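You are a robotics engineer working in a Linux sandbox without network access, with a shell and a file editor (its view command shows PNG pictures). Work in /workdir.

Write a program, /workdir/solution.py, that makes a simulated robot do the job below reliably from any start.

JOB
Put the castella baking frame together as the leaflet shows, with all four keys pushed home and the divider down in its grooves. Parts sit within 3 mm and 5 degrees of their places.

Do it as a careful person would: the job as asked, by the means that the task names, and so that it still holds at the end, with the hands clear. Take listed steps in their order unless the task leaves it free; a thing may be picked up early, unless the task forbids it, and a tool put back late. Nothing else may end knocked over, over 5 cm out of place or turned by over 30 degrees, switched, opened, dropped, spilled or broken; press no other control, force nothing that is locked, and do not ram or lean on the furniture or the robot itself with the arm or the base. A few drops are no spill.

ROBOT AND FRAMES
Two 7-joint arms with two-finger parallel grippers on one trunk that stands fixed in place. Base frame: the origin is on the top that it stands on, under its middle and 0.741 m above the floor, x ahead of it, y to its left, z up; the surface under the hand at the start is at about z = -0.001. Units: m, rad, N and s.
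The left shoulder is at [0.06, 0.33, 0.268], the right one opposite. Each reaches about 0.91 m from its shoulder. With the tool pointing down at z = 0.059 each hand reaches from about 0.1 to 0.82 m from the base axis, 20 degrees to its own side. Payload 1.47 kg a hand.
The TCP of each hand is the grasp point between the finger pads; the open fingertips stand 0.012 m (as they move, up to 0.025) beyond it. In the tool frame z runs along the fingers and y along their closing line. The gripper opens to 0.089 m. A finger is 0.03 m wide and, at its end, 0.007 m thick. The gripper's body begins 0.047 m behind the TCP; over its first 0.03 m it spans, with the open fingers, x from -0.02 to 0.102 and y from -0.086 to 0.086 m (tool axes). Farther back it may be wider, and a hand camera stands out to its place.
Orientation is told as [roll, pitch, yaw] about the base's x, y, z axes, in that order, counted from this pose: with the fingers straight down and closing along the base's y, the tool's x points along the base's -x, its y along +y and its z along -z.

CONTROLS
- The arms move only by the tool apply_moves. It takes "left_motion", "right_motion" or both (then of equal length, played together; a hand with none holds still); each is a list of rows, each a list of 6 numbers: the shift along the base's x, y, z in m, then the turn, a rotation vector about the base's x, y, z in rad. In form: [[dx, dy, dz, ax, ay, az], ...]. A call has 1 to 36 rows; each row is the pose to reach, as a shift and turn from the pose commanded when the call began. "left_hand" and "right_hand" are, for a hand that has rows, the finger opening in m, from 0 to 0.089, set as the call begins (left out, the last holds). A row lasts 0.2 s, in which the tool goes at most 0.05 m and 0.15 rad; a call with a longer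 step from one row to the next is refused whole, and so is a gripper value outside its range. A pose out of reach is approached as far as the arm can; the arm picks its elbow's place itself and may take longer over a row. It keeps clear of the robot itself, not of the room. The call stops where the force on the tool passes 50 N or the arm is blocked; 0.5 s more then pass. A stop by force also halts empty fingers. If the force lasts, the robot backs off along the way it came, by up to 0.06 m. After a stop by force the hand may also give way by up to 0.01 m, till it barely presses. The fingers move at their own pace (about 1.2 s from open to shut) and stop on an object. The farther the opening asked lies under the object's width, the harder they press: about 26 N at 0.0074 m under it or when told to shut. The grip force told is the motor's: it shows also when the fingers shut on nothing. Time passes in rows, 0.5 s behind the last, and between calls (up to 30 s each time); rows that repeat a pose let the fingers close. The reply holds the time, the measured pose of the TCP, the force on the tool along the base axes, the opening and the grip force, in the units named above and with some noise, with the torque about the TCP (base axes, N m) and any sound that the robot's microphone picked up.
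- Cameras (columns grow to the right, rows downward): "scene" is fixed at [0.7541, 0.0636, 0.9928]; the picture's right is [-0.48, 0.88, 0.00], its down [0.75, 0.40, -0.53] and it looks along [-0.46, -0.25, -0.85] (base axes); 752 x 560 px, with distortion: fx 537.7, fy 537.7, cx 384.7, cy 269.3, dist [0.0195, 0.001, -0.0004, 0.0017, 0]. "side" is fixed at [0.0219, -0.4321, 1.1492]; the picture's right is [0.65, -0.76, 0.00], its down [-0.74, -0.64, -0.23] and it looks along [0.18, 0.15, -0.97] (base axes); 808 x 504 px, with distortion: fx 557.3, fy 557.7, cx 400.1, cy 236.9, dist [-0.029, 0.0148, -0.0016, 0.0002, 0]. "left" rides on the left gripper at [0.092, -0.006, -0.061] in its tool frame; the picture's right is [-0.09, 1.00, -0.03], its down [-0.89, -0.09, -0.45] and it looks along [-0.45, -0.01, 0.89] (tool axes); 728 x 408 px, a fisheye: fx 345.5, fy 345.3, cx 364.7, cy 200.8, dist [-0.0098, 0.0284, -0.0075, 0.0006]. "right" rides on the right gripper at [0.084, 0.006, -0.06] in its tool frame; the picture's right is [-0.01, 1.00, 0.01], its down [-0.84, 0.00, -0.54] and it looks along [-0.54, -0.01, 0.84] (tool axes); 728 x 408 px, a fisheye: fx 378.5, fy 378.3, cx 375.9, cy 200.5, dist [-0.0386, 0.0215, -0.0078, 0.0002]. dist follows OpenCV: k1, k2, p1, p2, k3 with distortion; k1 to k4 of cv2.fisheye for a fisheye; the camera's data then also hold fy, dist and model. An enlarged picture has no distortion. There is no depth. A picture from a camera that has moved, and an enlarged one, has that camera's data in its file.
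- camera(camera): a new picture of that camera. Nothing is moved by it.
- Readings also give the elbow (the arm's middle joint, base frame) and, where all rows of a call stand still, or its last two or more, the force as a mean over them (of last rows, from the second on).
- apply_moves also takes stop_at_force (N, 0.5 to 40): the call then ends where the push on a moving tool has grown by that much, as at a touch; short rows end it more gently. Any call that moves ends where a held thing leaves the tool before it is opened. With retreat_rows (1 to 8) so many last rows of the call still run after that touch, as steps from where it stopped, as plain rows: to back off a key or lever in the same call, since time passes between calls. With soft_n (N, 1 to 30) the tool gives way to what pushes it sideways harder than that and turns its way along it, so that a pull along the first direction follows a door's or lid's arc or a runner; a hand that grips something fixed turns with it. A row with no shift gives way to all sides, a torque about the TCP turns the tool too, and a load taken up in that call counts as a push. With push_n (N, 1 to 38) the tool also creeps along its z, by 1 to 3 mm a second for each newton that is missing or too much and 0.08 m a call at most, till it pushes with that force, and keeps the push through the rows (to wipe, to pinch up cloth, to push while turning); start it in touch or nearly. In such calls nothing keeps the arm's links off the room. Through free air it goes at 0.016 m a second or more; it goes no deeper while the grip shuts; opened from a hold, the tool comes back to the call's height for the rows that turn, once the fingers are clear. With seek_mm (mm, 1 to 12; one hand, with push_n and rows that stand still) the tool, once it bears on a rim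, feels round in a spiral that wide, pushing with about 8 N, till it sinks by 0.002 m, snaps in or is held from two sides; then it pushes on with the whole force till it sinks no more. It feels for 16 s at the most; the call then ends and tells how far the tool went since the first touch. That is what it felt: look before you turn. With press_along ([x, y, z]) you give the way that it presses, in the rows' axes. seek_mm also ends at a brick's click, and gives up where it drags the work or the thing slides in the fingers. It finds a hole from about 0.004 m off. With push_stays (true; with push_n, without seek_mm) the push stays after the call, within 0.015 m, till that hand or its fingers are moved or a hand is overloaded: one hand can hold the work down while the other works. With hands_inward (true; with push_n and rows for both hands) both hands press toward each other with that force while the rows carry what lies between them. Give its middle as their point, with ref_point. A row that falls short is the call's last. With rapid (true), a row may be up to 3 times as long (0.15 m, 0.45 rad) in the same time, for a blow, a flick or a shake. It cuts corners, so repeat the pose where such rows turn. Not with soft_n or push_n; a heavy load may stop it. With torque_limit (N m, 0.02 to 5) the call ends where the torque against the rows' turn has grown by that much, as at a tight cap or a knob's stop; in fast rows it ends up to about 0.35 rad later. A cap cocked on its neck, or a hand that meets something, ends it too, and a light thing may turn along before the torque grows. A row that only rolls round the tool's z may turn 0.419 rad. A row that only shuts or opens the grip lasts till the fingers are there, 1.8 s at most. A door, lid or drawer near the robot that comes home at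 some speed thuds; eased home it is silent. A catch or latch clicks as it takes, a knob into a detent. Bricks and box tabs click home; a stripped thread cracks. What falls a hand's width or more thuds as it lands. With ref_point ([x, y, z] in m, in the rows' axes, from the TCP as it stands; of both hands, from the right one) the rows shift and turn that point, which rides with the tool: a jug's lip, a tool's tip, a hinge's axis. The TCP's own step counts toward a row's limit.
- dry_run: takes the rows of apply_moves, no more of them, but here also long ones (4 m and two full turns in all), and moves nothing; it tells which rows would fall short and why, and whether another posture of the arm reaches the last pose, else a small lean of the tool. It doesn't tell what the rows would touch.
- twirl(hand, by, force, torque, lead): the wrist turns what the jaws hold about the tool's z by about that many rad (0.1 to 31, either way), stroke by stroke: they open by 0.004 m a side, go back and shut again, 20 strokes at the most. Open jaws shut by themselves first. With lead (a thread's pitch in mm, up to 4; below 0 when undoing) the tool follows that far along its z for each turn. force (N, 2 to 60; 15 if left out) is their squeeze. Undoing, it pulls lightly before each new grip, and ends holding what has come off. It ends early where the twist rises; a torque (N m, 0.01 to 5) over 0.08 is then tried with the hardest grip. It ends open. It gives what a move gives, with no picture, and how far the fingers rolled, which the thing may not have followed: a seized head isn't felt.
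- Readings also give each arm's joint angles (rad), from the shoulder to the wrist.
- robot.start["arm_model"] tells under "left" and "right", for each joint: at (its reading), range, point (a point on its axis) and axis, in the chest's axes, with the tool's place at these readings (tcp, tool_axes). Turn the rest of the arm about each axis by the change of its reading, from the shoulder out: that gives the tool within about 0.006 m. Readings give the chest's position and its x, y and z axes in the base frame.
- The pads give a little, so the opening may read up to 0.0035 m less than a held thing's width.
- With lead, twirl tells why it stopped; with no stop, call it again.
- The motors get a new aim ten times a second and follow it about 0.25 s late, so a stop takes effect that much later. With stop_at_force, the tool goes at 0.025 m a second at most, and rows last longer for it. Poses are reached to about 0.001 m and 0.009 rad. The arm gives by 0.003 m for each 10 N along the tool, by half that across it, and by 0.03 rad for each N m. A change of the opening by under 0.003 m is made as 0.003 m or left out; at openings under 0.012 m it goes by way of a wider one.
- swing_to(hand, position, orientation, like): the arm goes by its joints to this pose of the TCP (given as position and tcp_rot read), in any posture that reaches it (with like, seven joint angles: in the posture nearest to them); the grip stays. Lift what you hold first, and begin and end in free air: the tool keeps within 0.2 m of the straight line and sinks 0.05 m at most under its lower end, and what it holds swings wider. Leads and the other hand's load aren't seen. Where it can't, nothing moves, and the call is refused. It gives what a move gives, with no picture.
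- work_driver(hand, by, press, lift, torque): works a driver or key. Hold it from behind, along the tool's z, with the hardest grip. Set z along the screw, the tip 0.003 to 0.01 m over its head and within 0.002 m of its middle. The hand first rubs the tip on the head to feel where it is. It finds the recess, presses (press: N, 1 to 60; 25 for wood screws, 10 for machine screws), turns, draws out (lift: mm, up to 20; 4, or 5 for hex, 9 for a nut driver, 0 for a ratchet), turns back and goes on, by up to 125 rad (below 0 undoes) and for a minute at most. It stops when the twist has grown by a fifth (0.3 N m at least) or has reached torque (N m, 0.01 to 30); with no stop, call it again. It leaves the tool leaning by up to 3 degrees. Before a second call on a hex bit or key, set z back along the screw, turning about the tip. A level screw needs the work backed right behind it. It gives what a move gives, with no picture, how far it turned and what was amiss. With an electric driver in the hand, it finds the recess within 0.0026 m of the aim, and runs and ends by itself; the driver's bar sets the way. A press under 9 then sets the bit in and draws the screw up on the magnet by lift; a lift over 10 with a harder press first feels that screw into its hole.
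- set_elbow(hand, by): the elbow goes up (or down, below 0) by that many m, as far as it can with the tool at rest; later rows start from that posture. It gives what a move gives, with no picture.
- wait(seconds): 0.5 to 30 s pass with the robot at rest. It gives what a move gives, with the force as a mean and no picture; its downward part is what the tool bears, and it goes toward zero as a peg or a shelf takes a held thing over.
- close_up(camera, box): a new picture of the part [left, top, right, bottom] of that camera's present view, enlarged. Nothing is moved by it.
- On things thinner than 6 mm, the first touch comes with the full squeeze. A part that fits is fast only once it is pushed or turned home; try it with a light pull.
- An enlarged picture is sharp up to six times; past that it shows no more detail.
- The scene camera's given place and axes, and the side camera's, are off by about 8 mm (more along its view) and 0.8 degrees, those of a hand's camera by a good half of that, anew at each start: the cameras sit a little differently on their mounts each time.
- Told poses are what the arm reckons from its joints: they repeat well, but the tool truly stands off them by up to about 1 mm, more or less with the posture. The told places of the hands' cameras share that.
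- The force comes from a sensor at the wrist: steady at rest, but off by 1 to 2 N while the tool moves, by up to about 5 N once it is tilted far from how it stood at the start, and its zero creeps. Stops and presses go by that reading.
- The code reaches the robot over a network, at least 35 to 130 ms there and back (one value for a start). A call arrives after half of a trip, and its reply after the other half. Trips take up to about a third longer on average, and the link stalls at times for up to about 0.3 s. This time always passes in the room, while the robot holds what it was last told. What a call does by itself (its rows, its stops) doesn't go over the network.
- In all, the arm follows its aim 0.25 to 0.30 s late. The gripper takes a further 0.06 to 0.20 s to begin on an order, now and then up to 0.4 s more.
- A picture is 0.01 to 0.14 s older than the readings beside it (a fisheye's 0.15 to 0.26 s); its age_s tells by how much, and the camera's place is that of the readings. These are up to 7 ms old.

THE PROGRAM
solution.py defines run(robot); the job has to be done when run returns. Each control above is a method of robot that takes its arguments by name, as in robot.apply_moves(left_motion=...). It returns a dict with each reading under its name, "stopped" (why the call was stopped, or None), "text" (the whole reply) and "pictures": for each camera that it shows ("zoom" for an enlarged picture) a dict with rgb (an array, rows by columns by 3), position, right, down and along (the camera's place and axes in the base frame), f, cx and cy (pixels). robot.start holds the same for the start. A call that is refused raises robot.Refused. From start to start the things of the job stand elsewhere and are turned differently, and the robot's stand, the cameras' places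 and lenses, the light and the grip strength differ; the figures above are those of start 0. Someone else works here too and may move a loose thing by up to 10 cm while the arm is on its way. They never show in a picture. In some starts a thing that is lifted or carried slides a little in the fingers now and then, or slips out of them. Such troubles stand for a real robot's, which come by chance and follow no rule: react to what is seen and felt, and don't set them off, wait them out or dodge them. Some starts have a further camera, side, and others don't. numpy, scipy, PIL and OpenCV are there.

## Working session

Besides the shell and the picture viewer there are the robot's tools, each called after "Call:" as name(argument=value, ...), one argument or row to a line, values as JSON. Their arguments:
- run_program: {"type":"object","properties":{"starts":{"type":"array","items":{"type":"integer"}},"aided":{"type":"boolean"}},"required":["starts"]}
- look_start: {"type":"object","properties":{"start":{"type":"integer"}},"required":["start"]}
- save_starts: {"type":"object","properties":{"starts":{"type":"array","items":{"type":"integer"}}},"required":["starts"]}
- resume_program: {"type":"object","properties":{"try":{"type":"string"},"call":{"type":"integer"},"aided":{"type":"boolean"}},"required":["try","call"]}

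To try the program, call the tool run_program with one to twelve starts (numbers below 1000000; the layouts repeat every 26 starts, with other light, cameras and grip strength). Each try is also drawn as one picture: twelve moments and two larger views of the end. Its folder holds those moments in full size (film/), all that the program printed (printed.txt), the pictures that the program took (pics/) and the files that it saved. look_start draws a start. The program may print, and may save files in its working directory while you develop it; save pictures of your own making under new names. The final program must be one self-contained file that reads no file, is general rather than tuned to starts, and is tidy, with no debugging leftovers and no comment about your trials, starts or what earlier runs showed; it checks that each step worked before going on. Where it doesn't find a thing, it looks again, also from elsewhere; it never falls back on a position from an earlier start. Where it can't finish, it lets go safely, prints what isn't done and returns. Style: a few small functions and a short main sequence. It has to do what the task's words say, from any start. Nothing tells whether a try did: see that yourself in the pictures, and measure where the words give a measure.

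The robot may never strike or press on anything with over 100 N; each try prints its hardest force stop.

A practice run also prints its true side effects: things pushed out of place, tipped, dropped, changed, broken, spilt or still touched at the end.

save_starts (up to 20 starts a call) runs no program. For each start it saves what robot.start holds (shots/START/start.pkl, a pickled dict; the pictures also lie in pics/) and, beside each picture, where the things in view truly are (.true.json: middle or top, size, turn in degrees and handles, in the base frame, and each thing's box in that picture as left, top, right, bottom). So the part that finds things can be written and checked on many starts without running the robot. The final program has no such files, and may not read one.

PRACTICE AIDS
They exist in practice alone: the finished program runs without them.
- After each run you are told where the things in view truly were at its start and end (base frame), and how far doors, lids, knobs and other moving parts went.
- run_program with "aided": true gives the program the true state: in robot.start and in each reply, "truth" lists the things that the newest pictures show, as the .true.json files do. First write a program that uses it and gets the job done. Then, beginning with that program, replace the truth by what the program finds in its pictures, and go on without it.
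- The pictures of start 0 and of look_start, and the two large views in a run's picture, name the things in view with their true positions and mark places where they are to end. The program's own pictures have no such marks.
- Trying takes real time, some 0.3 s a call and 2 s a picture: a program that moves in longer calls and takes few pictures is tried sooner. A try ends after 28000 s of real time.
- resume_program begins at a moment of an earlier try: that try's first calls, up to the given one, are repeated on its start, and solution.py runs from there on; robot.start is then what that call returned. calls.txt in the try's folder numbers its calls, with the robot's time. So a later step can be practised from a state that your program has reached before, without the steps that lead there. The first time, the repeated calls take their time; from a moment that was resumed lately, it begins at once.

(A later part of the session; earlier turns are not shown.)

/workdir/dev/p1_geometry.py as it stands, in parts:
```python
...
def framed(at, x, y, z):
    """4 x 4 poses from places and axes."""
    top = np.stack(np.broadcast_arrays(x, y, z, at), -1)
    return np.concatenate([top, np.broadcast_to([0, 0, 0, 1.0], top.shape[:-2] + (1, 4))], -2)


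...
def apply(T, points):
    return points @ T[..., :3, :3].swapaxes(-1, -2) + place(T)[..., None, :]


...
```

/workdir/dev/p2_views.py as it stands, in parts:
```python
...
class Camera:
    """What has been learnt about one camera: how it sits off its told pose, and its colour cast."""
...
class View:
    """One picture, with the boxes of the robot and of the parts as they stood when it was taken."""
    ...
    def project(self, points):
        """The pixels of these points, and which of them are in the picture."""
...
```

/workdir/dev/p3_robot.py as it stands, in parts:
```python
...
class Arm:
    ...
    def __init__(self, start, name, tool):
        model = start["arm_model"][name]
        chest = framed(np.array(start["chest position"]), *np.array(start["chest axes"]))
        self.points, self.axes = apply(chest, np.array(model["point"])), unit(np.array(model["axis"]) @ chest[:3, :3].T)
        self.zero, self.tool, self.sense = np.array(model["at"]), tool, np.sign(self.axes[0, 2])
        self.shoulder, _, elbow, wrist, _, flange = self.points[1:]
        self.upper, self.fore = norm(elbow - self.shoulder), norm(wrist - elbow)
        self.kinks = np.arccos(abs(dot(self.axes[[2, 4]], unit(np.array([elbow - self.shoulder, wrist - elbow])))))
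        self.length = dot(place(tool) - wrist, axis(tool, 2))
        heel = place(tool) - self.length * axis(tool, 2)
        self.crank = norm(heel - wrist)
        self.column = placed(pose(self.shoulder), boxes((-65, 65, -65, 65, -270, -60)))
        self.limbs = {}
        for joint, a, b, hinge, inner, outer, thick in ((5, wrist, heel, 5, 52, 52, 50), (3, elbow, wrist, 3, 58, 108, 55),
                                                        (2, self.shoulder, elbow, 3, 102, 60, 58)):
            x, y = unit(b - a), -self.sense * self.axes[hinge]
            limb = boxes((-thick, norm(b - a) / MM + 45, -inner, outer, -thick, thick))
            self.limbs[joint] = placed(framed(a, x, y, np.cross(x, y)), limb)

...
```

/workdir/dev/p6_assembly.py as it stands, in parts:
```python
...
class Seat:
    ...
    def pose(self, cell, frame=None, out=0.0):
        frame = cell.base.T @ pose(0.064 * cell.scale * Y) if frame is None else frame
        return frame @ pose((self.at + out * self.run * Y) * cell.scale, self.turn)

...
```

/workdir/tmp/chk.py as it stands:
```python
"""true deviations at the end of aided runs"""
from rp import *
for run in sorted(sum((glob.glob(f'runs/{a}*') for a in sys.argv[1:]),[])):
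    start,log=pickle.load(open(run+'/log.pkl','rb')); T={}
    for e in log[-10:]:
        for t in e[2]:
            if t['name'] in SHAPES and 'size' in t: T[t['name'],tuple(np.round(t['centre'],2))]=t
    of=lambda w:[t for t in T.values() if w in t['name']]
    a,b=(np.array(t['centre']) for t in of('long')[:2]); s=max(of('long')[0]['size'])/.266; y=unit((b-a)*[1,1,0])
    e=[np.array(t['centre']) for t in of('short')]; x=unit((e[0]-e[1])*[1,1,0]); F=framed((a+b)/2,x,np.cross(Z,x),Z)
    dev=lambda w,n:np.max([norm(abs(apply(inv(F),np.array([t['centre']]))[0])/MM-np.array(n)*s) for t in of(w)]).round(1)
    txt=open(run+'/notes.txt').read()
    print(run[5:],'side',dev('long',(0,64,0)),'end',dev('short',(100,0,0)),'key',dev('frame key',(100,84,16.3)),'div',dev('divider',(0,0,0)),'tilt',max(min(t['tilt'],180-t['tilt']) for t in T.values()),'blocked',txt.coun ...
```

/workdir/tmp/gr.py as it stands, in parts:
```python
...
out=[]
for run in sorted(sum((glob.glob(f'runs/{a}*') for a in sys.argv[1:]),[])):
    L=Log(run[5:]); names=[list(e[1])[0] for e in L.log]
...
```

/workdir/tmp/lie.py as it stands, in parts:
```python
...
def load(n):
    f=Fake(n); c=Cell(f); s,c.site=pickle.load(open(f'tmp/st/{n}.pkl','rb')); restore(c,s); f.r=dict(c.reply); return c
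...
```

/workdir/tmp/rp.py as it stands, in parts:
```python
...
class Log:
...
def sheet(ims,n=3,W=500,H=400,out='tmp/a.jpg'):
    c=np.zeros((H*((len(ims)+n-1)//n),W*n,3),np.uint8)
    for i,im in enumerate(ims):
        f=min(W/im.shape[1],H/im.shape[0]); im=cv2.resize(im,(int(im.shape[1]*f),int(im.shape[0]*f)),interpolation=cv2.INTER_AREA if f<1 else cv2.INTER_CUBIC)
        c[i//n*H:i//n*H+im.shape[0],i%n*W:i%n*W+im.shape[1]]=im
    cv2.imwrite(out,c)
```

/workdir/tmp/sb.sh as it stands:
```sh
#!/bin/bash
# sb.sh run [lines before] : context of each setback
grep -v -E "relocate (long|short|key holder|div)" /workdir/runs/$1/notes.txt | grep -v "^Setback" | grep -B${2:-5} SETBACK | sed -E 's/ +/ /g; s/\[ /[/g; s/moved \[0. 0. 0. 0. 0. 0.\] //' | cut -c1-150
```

```bash
cd /workdir && python tmp/chk.py 037; bash tmp/sb.sh 037_start68 14 | cut -c1-220
```

```text
037_start201 side 0.8 end 0.5 key 1.5 div 0.7 tilt 0 blocked 0 astray 0 setbacks 0 thud 0
037_start202 side 0.9 end 0.5 key 1.9 div 0.5 tilt 0 blocked 0 astray 0 setbacks 0 thud 0
037_start203 side 0.9 end 0.0 key 1.3 div 1.0 tilt 0 blocked 0 astray 0 setbacks 1 thud 1
037_start204 side 1.0 end 0.6 key 1.9 div 0.5 tilt 0 blocked 0 astray 0 setbacks 1 thud 0
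037_start205 side 0.6 end 0.1 key 1.5 div 0.5 tilt 0 blocked 0 astray 1 setbacks 1 thud 1
037_start206 side 0.5 end 0.6 key 1.5 div 0.0 tilt 0 blocked 0 astray 0 setbacks 0 thud 0
037_start207 side 1.8 end 0.6 key 1.6 div 0.7 tilt 0 blocked 0 astray 0 setbacks 0 thud 0
037_start37 side 0.3 end 0.9 key 1.4 div 0.7 tilt 0 blocked 0 astray 0 setbacks 2 thud 0
037_start48 side 0.9 end 0.5 key 2.3 div 0.7 tilt 0 blocked 0 astray 0 setbacks 4 thud 1
037_start68 side 0.8 end 0.8 key 2.2 div 0.5 tilt 0 blocked 0 astray 0 setbacks 3 thud 0
#124 short end moved [-0.3 -0.8 0. 0. 0. -2.1] sup 0.87/179 err [0.7 -2.1 -0.4 -0.3 0. ]
#126 look left 1 pic 32 view [0. 0. 0. 0. 0. 0.]
#126 long side moved [-0.9 0.7 0. 0. 0. -2.3] sup 0.98/74 err [-0.2 -1.3 -0.4 -0.4 0. ]
#129 grip long side 0.0168 0.0167 [-0.1 0.1 0.1]
#131 look right 1 pic 33 view [0. 0. 0. 0. 0. 0.]
#131 short end moved [0.5 1.9 0. 0. 0. 0.1] sup 0.96/92 err [1.2 -0.3 -0.4 -0.3 0. ]
#134 grip short end 0.0168 0.0167 [0.4 0.2 0.6]
#135 slid False [0.03 0.2 0.13 -1.96 2.04 0.31] [0.1 0.1 0.6] [-0.3 0.2 -0.1]
#136 slid False [0.05 0.24 0.13 -2. 0.04 2.31] [0.9 -1. 0.1] [-0.9 1.1 0.5]
#137 slid False [0.45 -0.01 0.03 -2. 0.04 2.31] [1.8 -1. 0.1] [-1.6 1.6 0.5]
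#145 look right 1 pic 34 view [0. 0. 0. 0. 0. 0.]
#145 long side moved [0.5 0.3 0. 0. 0. 0.5] sup 0.96/143 err [-0.2 -1.1 -0.4 -0.3 0. ]
#145 short end moved [-1.4 0.7 0. 0. 0. 1. ] sup 0.94/167 err [-0.3 -0.5 -0.4 -0. 0. ]
#145 short end moved [0.1 -0.4 0. 0. 0. 2.6] sup 0.91/148 err [-0.3 -0.7 -0.4 0.1 0. ]
#145 SETBACK join slide_home study look
--
#196 look left 1 pic 49 view [0. 0. 0. 0. 0. 0.]
#196 long side moved [-0.9 1.2 0. 0. 0. -2.5] sup 1.00/67 err [-0.4 0.2 -0.4 -0.3 0. ]
#199 grip long side 0.0168 0.0167 [0.4 0.4 0.1]
#200 slid False [0.03 -0.29 0.23 -0.04 2. -3.61] [0.2 0.5 0.6] [0.3 0.2 0.5]
#201 slid False [-0.03 0.11 0.03 0. 0. -2.53] [0.4 0.8 0.5] [0.2 0.5 0.5]
#202 slid False [-0.55 -0.41 0.13 -0.05 1. -2.53] [-0.1 0.4 0.2] [0. 0.2 1. ]
#203 slid False [0.06 0.05 0.03 3. -0.04 4.08] [0.2 1.1 0.6] [0.3 0.2 0.5]
#204 slid False [0.02 -0.27 0.13 3.95 -2.1 0.71] [0.3 0.6 -0.1] [0.5 0.6 0.4]
#205 slid False [1.51 0.25 0.23 3.93 -3.1 2.7 ] [4. 0.4 -0.1] [-2.6 0.2 1. ]
#213 look left 1 pic 50 view [0. 0. 0. 0. 0. 0.]
#213 long side moved [1.9 -1.8 0. 0. 0. -5. ] sup 0.90/105 err [-0. -0.6 -0.4 0.4 0. ]
#213 short end moved [0.3 -0.4 0. 0. 0. -5. ] sup 0.98/89 err [0.3 -0.7 -0.4 -0.4 0. ]
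#213 long side moved [-0.7 0.1 0. 0. 0. -1.1] sup 0.92/101 err [-0.1 -1.2 -0.4 0.4 0. ]
#213 short end moved [-0. -0.8 0. 0. 0. -6.9] sup 0.92/146 err [-0.4 -1.1 -0.4 -0.3 0. ]
#213 SETBACK join slide_home study look
--
#293 pushed [-0.04 0.3 0.6 -2.07 -0.59 1.76] [-1.5 -1. 6. ]
#297 relocate key [0.89 0.65 0.93 0.43]
#297 look right 2 pic 71 view [0.4 0.1 -0.16 -0.1 -0.5 1.25]
#297 short end moved [0. -0.4 0. 0. 0. 1. ] sup 0.87/182 err [-0. -1.7 -0.4 -0.4 0. ]
#297 short end moved [0.1 -0.1 0. 0. 0. -0.2] sup 0.81/205 err [0.1 -0.5 -0.4 -0.4 0. ]
#297 long side moved [0.1 -0. 0. 0. 0. -0.1] sup 0.92/250 err [1. -1. -0.4 0.5 0. ]
#297 long side moved [0.2 -0.3 0. 0. 0. -0.5] sup 0.82/217 err [1.1 -0.7 -0.4 0.5 0. ]
#297 key moved [0.1 -1.1 0.1 -27.8 1.7 8.3] sup 0.99/124 err [0.8 -1.5 -1.1 1. 0. ]
#297 seated [-0.03 -1.01 0.08 -27.82 1.65 8.4 ]
#297 lift key right 5.49 0.06 [0.01 -0.02 0.02] [-0.52 0.85 0. ]
#302 relocate key [0.83 0.82 -0.14]
#302 look right 1 pic 72 view [0. 0. 0. 0. 0. 0.]
#302 key moved [2.2 -0.3 0. 0. -0. -11. ] sup 0.87/125 err [1.4 -1.1 -1.4 179.1 91. ]
#304 STOP apply_moves stopped in row 2 (right hand): the force on the tool changed by as much as was asked; the commanded pose now lies on the row's l
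#304 SETBACK insert_keys fetch lift stop_over take_up take
```

```bash
cd /workdir && bash tmp/sb.sh 037_start48 8 | cut -c1-220 | tail -32;  bash tmp/sb.sh 037_start204 8 | cut -c1-220
```

```text
#61 STOP apply_moves stopped in row 4 (left hand): the held thing left the tool; the commanded pose is now the measured one
#61 SETBACK lay_first_side set_down travel arrives glide take_reply check_load
--
#87 site 0.171 38.5 [0.35 0.01 0.05] [-1. 0. 0.]
#87 hand over [0.41 -0.01 0.12] [0.07 0. 0.03] [0. 0. -1.]
#87 lift long side right 5.02 0.088 [0. 0.01 0. ] [0. -1. 0.]
#90 look right 1 pic 32 view [0. 0. 0. 0. 0. 0.]
#90 long side moved [-0. 0.5 0. 0. 0. -0.5] sup 0.95/132 err [0.2 0.1 0.6 -0.1 90. ]
#93 grip long side 0.0704 0.07 [-0.3 0.3 -0.2]
#95 STOP swing_to stopped (right hand): the held thing left the tool; the commanded pose is now the measured one
#95 SOUND heard: thud
#95 SETBACK lay_first_side fetch lift hand_over travel arrives swing take_reply check_load
--
#122 site 0.116 40.3 [0.38 0.03 0.05] [-0. -1. 0.]
#122 site 0.171 38.7 [0.35 0.01 0.05] [-1. 0. 0.]
#122 hand over [0.41 -0.01 0.12] [0.05 0. -0.03] [0. 0. 1.]
#122 lift long side left 5.34 0.088 [-0.02 0.01 0. ] [0. -1. 0.]
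#126 look left 1 pic 43 view [0. 0. 0. 0. 0. 0.]
#126 long side moved [0.4 0. 0. -0. 0. -1.9] sup 0.95/151 err [0.8 0.3 0.6 0.2 90. ]
#129 grip long side 0.0704 0.07 [-1. 0.4 1.1]
#130 STOP apply_moves stopped in row 3 (left hand): the held thing left the tool; the commanded pose is now the measured one
#130 SETBACK lay_first_side fetch lift hand_over travel arrives glide take_reply check_load
--
#161 grip long side 0.0704 0.07 [-0.2 -0.3 0.7]
#164 look right 1 pic 55 view [0. 0. 0. 0. 0. 0.]
#164 long side moved [1.3 0.1 0.3 -1.2 -1.9 -0.8] sup 0.94/69 err [1. -0.1 0.6 -0.2 45. ]
#168 look left 1 pic 56 view [0. 0. 0. 0. 0. 0.]
#168 long side moved [-0.3 0.7 -0.2 -0.2 3.9 -1.2] sup 0.98/79 err [0.7 0.7 0.3 -0.1 45. ]
#171 grip long side 0.018 0.018 [-0.9 0.4 0.8]
#177 look left 1 pic 57 view [0. 0. 0. 0. 0. 0.]
#177 long side moved [-1.9 -0.1 3.4 0.4 71.9 -4.3] sup 0.55/42 err [-1.6 0.2 -4.6 -0.3 7. ]
#177 SETBACK lay_first_side set_down look
#256 short end moved [-1.3 0.9 0. 0. 0. 3.5] sup 0.76/122 err [-0.3 0.7 0.2 0.5 0. ]
#256 short end moved [-0.6 -0.5 0. 0. 0. -3.4] sup 0.89/153 err [0. -0.1 0.2 0.1 0. ]
#256 key moved [-0.4 -0.1 0.6 6. -2.1 -23.9] sup 0.80/120 err [-0.5 0.2 0.1 -1.8 0. ]
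#256 seated [0.48 0.62 0.59 5.98 -2.13 -23.03]
#256 lift key right 2.76 0.032 [-0.01 0. 0.05] [0.3 0. -0.96]
#259 relocate key [0.48 0.45 0.18]
#259 look right 1 pic 56 view [0. 0. 0. 0. 0. 0.]
#259 key moved [0.4 1.1 0. -0. -0. 11.2] sup 0.50/96 err [1.1 0.5 -0.6 -1.7 3. ]
#259 SETBACK insert_keys fetch lift take_up take look
```

```bash
cd /workdir && ls shots | wc -l && cat tmp/rp.py | head -50 && ls runs | head -30
```

```text
54
"""replay of logged pictures with the present code"""
import sys,pickle,time,subprocess,types,os,glob; sys.path[:0]=['tmp']
src=subprocess.run("cat dev/p[0-9]_*.py dev/dbg.py | grep -v '^from p[0-9]_'",shell=True,capture_output=True,text=True).stdout
fn=f'/tmp/sol_{os.getpid()}.py'; open(fn,'w').write(src)
S=types.ModuleType('S'); exec(compile(src,fn,'exec'),S.__dict__); globals().update({k:v for k,v in S.__dict__.items() if not k.startswith('__')})
class R: pass
class Log:
    def __init__(s,run):
        s.r=R(); s.r.start,s.log=pickle.load(open(glob.glob(f'runs/{run}/log.pkl')[0],'rb')); s.cell=Cell(s.r)
    def at(s,k):
        """state as it was when picture k (from 1) was taken"""
        DBG['calls'],pics,DBG['truth'],st=s.log[k-1]; restore(s.cell,pickle.loads(pickle.dumps(st))); (n,p),=pics.items()
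        s.r.camera=s.r.close_up=lambda **k:dict(pictures=pics)
        s.hand=next((h for h in s.cell.hands if h.name==n),None)
        return s.cell.view(n,p)
def show(cell,v,k=2,parts=None,crop=True,pad=15,dots=True):
    im=cv2.resize(v.lens['rgb'][...,::-1].copy(),None,fx=k,fy=k,interpolation=cv2.INTER_CUBIC); S=cell.solid(cell.parts); Q=[]
    for p in parts or cell.parts:
        P=apply(p.T,p.shape.points*cell.scale); q=(v.project(P[v.sees(P,S)])[0]+.5)*k-.5; Q+=list(q)
        for x in q if dots else (): cv2.circle(im,tuple((x*16).round().astype(int)),16,(255,255,0),-1,cv2.LINE_AA,4)
    if crop and len(Q):
        a=(np.min(Q,0)-pad*k).clip(0).astype(int); b=(np.max(Q,0)+pad*k).astype(int); im=im[a[1]:b[1],a[0]:b[0]]
    return im
def sheet(ims,n=3,W=500,H=400,out='tmp/a.jpg'):
    c=np.zeros((H*((len(ims)+n-1)//n),W*n,3),np.uint8)
    for i,im in enumerate(ims):
        f=min(W/im.shape[1],H/im.shape[0]); im=cv2.resize(im,(int(im.shape[1]*f),int(im.shape[0]*f)),interpolation=cv2.INTER_AREA if f<1 else cv2.INTER_CUBIC)
        c[i//n*H:i//n*H+im.shape[0],i%n*W:i%n*W+im.shape[1]]=im
    cv2.imwrite(out,c)
003_start1
004_start19
006_start19
007_start19
008_start19
009_start1
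010_start0
010_start1
010_start6
011_start11
011_start20
011_start6
012_start6
013_start13
013_start23
013_start3
013_start6
013_start7
013_start9
014_start0
015_start0
015_start5
016_start1
016_start3
017_start14
017_start19
017_start2
017_start6
018_start10
018_start11
```

```bash
cd /workdir && cat > tmp/leaf.py <<'EOF'
from rp import *
ims=[]
for run in sorted(sum((glob.glob(f'runs/{a}*') for a in sys.argv[1:]),[])):
    L=Log(run[5:]); best=None
    for k in range(1,len(L.log)+1,1):
        st=L.log[k-1][3]; (n,p),=L.log[k-1][1].items()
        B=st['board'][0]@pose(0.178*Y,-0.52*X)
        v=View.__new__(View); v.camera=Camera(n); v.lens=p; v.error=np.zeros(6)
        rough = framed(*(np.array(p[q], float) for q in ("position", "right", "down", "along")))
        v.told=rough; v.focal=np.array([p["f"], p.get("fy", p["f"])]); v.middle=np.array([p["cx"], p["cy"]]); v.size=np.array(p['rgb'].shape[1::-1])
        c=apply(B,np.array([[-.24,0,.02],[.24,0,.02],[.24,0,.28],[-.24,0,.28]])); q,ok=v.project(c)
        if ok.all():
            a=cv2.contourArea(q.astype(np.float32),True)
            if best is None or -a>best[0]: best=(-a,v,B,p)
    if best is None: continue
    a,v,B,p=best
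    gx,gz=np.meshgrid(np.linspace(-.26,.26,500),np.linspace(.3,-.0,290))
    q=v.project(apply(B,np.dstack([gx,0*gx+0.02,gz]).reshape(-1,3)))[0].reshape(290,500,2).astype(np.float32)
    im=cv2.remap(p['rgb'][...,::-1].copy(),q,None,cv2.INTER_CUBIC); cv2.putText(im,run[9:],(5,15),0,.5,(0,0,255),1); ims.append(im)
sheet(ims,4,500,290)
EOF
PYTHONPATH=$PYTHONPATH:tmp python tmp/leaf.py 037 034
```

```text
(no output)
```

View /workdir/tmp/a.jpg

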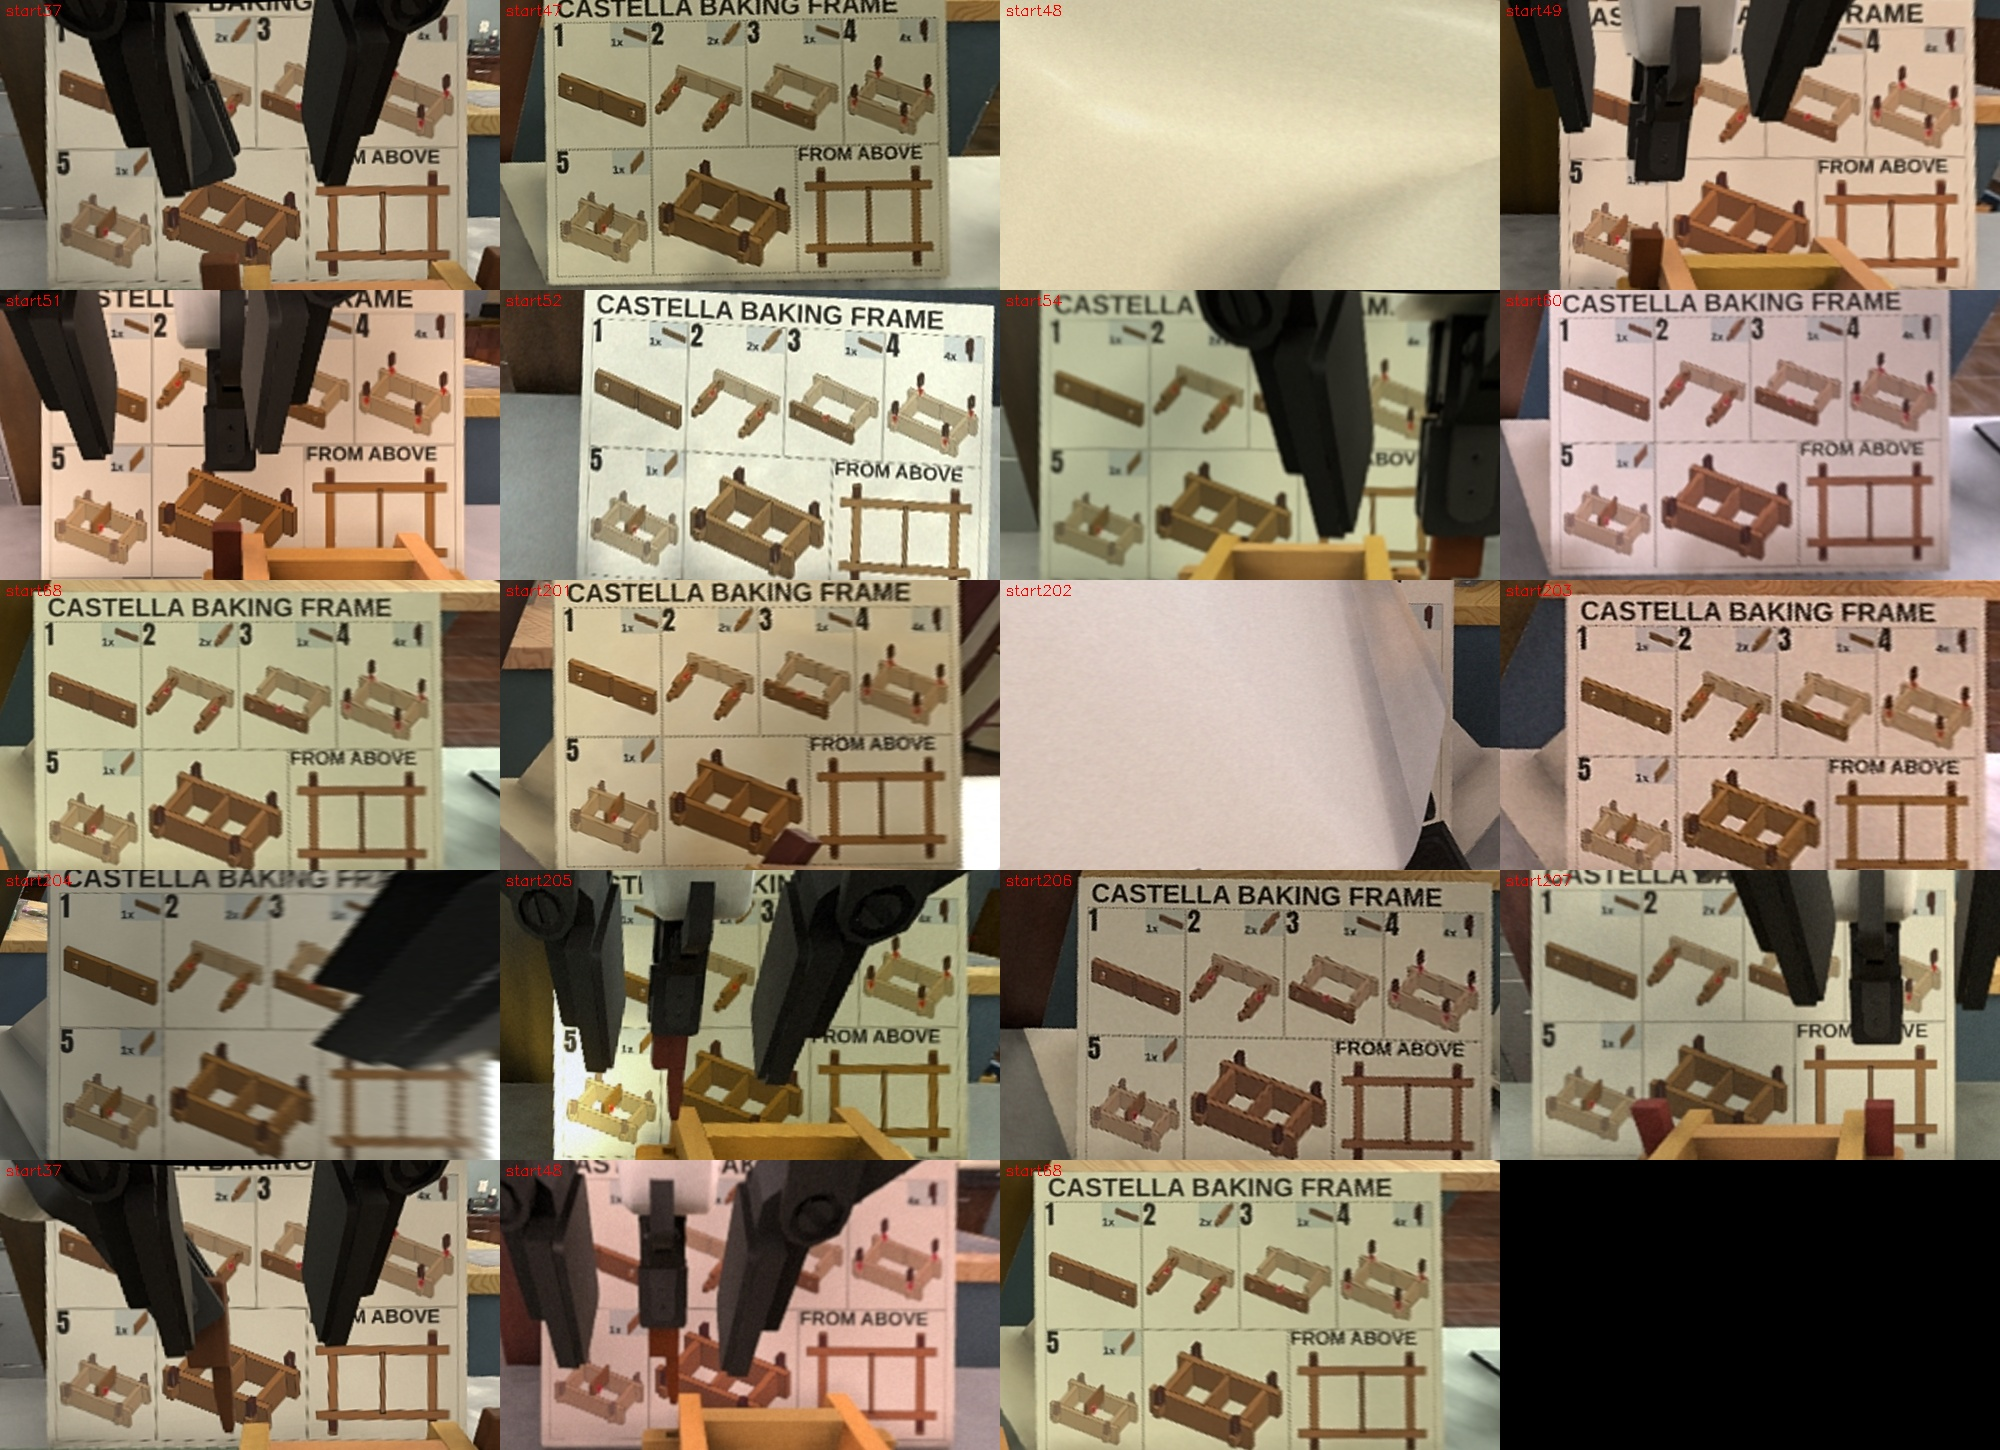

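```bash
cd /workdir && cat tmp/chk.py; python - <<'EOF'
import pickle
s,log=pickle.load(open('runs/037_start48/log.pkl','rb'))
for t in log[-1][2]:
    if 'key' in t['name'] or 'side' in t['name'] or 'end' in t['name']: print({k:v for k,v in t.items() if k!='box'})
EOF
```

```text
"""true deviations at the end of aided runs"""
from rp import *
for run in sorted(sum((glob.glob(f'runs/{a}*') for a in sys.argv[1:]),[])):
    start,log=pickle.load(open(run+'/log.pkl','rb')); T={}
    for e in log[-10:]:
        for t in e[2]:
            if t['name'] in SHAPES and 'size' in t: T[t['name'],tuple(np.round(t['centre'],2))]=t
    of=lambda w:[t for t in T.values() if w in t['name']]
    a,b=(np.array(t['centre']) for t in of('long')[:2]); s=max(of('long')[0]['size'])/.266; y=unit((b-a)*[1,1,0])
    e=[np.array(t['centre']) for t in of('short')]; x=unit((e[0]-e[1])*[1,1,0]); F=framed((a+b)/2,x,np.cross(Z,x),Z)
    dev=lambda w,n:np.max([norm(abs(apply(inv(F),np.array([t['centre']]))[0])/MM-np.array(n)*s) for t in of(w)]).round(1)
    txt=open(run+'/notes.txt').read()
    print(run[5:],'side',dev('long',(0,64,0)),'end',dev('short',(100,0,0)),'key',dev('frame key',(100,84,16.3)),'div',dev('divider',(0,0,0)),'tilt',max(min(t['tilt'],180-t['tilt']) for t in T.values()),'blocked',txt.count('was blocked')//2,'astray',txt.count('ASTRAY'),'setbacks',txt.count('SETBACK'),'thud',txt.count('thud'))
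{'name': 'long frame side', 'centre': [0.377, -0.076, 0.045], 'size': [0.265, 0.018, 0.07], 'yaw': 0.0, 'tilt': 0, 'foot_top_z': [0.01, 0.081]}
{'name': 'short frame end', 'centre': [0.476, -0.011, 0.045], 'size': [0.018, 0.207, 0.07], 'yaw': 0.0, 'tilt': 0, 'foot_top_z': [0.01, 0.081]}
{'name': 'long frame side', 'centre': [0.376, 0.053, 0.045], 'size': [0.265, 0.018, 0.07], 'yaw': -180.0, 'tilt': 0, 'foot_top_z': [0.01, 0.081]}
{'name': 'frame key', 'centre': [0.278, -0.096, 0.062], 'size': [0.014, 0.022, 0.085], 'yaw': 180.0, 'tilt': 0, 'foot_top_z': [0.019, 0.105]}
{'name': 'frame key', 'centre': [0.276, 0.074, 0.062], 'size': [0.014, 0.022, 0.085], 'yaw': 0.0, 'tilt': 0, 'foot_top_z': [0.019, 0.105]}
{'name': 'short frame end', 'centre': [0.277, -0.011, 0.045], 'size': [0.018, 0.207, 0.07], 'yaw': -180.0, 'tilt': 0, 'foot_top_z': [0.01, 0.081]}
{'name': 'frame key', 'centre': [0.475, 0.074, 0.062], 'size': [0.014, 0.022, 0.085], 'yaw': 0.0, 'tilt': 0, 'foot_top_z': [0.019, 0.105]}
{'name': 'frame key', 'centre': [0.476, -0.096, 0.062], 'size': [0.014, 0.022, 0.085], 'yaw': 180.0, 'tilt': 0, 'foot_top_z': [0.019, 0.105]}
{'name': 'key holder', 'centre': [0.373, -0.346, 0.034], 'size': [0.06, 0.246, 0.048], 'yaw': 86.0, 'tilt': 0, 'foot_top_z': [0.01, 0.058]}
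```

```bash
cd /workdir && grep -n -E '.{121,}' dev/p[0-9]_*.py | grep -v 'note('
```

```text
dev/p2_views.py:143:        ink = (cv2.morphologyEx(grey, cv2.MORPH_BLACKHAT, patch) > 0.25) & (cv2.dilate(grey, patch) > np.percentile(grey, 60))
dev/p3_robot.py:14:# Ways round: how far the arm folds (or stretches) at a stop on the way, and how much of its sweep and of the rest is done.
dev/p3_robot.py:29:    return boxes(*((-x, x, s * y, s * (y + thick), z - root, z - tip) for x, thick, tip, root in pieces for s in (-1, 1)))
dev/p3_robot.py:65:        for joint, a, b, hinge, inner, outer, thick in ((5, wrist, heel, 5, 52, 52, 50), (3, elbow, wrist, 3, 58, 108, 55),
dev/p3_robot.py:78:            upper = slope - self.kinks[0] - np.arccos((self.upper ** 2 + span ** 2 - self.fore ** 2) / (2 * self.upper * span))
dev/p3_robot.py:79:            fore = slope + self.kinks[1] + np.arccos((self.fore ** 2 + span ** 2 - self.upper ** 2) / (2 * self.fore * span))
dev/p3_robot.py:176:        for margin, (tuck, sweep, share), height in itertools.product((0.008, 0.0005), DETOURS, place(ends)[:, 2].min() + RISES):
dev/p3_robot.py:187:        """A route to the goal; where there is none, an idle other hand makes way and this one edges out of its corner."""
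dev/p3_robot.py:283:        sweep, stretch, spin = np.meshgrid(np.arange(0.8, -1.1, -0.2), (0, 0.25, 0.5, 0.75), (0, -2, -1, 1, 2), indexing="ij")
dev/p4_vision.py:139:    local = np.concatenate([shape.points[picked], shape.points[picked] + MM * shape.tangents[picked], shape.inside[:24]])
dev/p4_vision.py:178:        points, misses = apply(self.T.astype(np.float32), cubes * np.float32(self.CUBE)), np.zeros(len(cubes), np.float32)
dev/p4_vision.py:189:        self.cubes, self.points, self.misses, self.hits = cubes[kept], points[kept], misses[kept], np.array(hits)[:, kept]
dev/p4_vision.py:234:        results.append((part, support(cell, views, part)[0] * distinct(cell, part), [vars(owner).copy() for owner in tuned]))
dev/p4_vision.py:293:    side, score = find(cell, views, Hull(cell, views, 7), SIDE, reaches=(14, 12, 10, 8, 6, 5, 4, 3, 2, 2), calibrate=True)
dev/p4_vision.py:347:    """Measures how the key stands and which way round: in a hole it is plumb, with its hidden shank on the hole's side."""
dev/p4_vision.py:432:        return np.where(free, 0.05 * norm(angles - watcher.angles, axis=1) - 4 * abs(axis(eyes, 2) @ axis(hand.aim, 1)), np.inf)
dev/p5_handling.py:24:        offset, pitch, share, roll, spare, flip = choices(offsets, (0, 0.3, -0.3, 0.55, -0.55, 0.8, -0.8), (0.95, 0.72, 0.5),
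dev/p5_handling.py:98:    x, y, z, turn = choices(np.arange(-0.36, 0.37, 0.06), (-0.06, 0, 0.06), (0.07, 0.11, 0.16, 0.22), np.arange(0, 6.2, np.pi / 8))
dev/p5_handling.py:105:    spots = spots[gap(placed(spots, part.shape.bulk, cell.scale), np.concatenate([others, cell.furniture, cell.ground])) > 0.025]
dev/p5_handling.py:115:    """A hand and its grasp to take the part up, the other's grasp to put it at a goal, where they meet, and that goal."""
dev/p5_handling.py:118:                                         placed(approach, fingers(width))]) for approach, _, width, opening, _ in zip(*every)])
dev/p5_handling.py:128:                pairs += [(gives.cost[k] + receives.cost[j] + 0.01 / room[j], giver, pick(gives, k), pick(receives, j), goal)
dev/p5_handling.py:236:    passable = (room > min(room[0, 0], 0) - 2 * MM) & (cell.on_board(place(spots), 0.03) | ~cell.on_board(place(spots[0]), 0.03))
dev/p5_handling.py:241:    for shift, hand in itertools.product(shifts[better][np.argsort(-cell.rng.normal(ease, cell.unrest / 15)[better])][:30], cell.hands):
dev/p6_assembly.py:40:KEYS = [Seat(KEY, (x, 84 * s, 16.3), s, limits=(8, 8, 2.2, 0.2)) for x, s in ((-100, -1), (100, 1), (100, -1), (-100, 1))]
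dev/p6_assembly.py:61:        angles = np.concatenate([angles, angles[:, -1:] - np.c_[[0.12, 0.25]] * np.eye(7)[0]], 1)      # swinging in from its side
dev/p6_assembly.py:72:                better = better[gap(pushing[better, stage], claimed(staying[k, 0]), 0.018) >= 0.018] if len(better) else better
dev/p6_assembly.py:92:    crossing = {part: (gap(zones, cell.bulk([part]), 0.05) < 0.04 * part.fallen) * (1 + part.fallen) for part in cell.parts}
dev/p6_assembly.py:160:    """Clears the zone and lifts the first part that can be had for one of its goals, if need be after making room around it."""
dev/p6_assembly.py:181:    return [part for part in cell.parts if part not in (*built(cell), cell.base and MIDDLE.holds(cell)) and part.shape is not HOLDER
dev/p6_assembly.py:235:    """The poses that the part slides through. The second side goes on askew, so as to catch one tenon after the other."""
dev/p6_assembly.py:247:            way.append(moved(goal, along * aside + outward * (first + second) / 2, Z * (second - first) / 0.2 / cell.scale))
dev/p6_assembly.py:287:    """Lowers the load to where(), through the stages (mm aside and above), and pushes it home; the other hand watches."""
dev/p6_assembly.py:301:            if not any(hand.glide(tool(*stage), step, stop_at_force=5) for stage, step in ((mouth, 0.004), (entered, 0.0015))):
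dev/p6_assembly.py:322:        return key.T[2, 2] / 2 - min(norm(place(key.T) - hand.shoulder) for hand in cell.hands) + cell.rng.exponential(3 * cell.unrest)
dev/p6_assembly.py:326:        goals = {key: holes[np.intersect1d(options, vacant)] for key, options in zip(cell.of(KEY), pairings(cell, holes)[0].T)}
```

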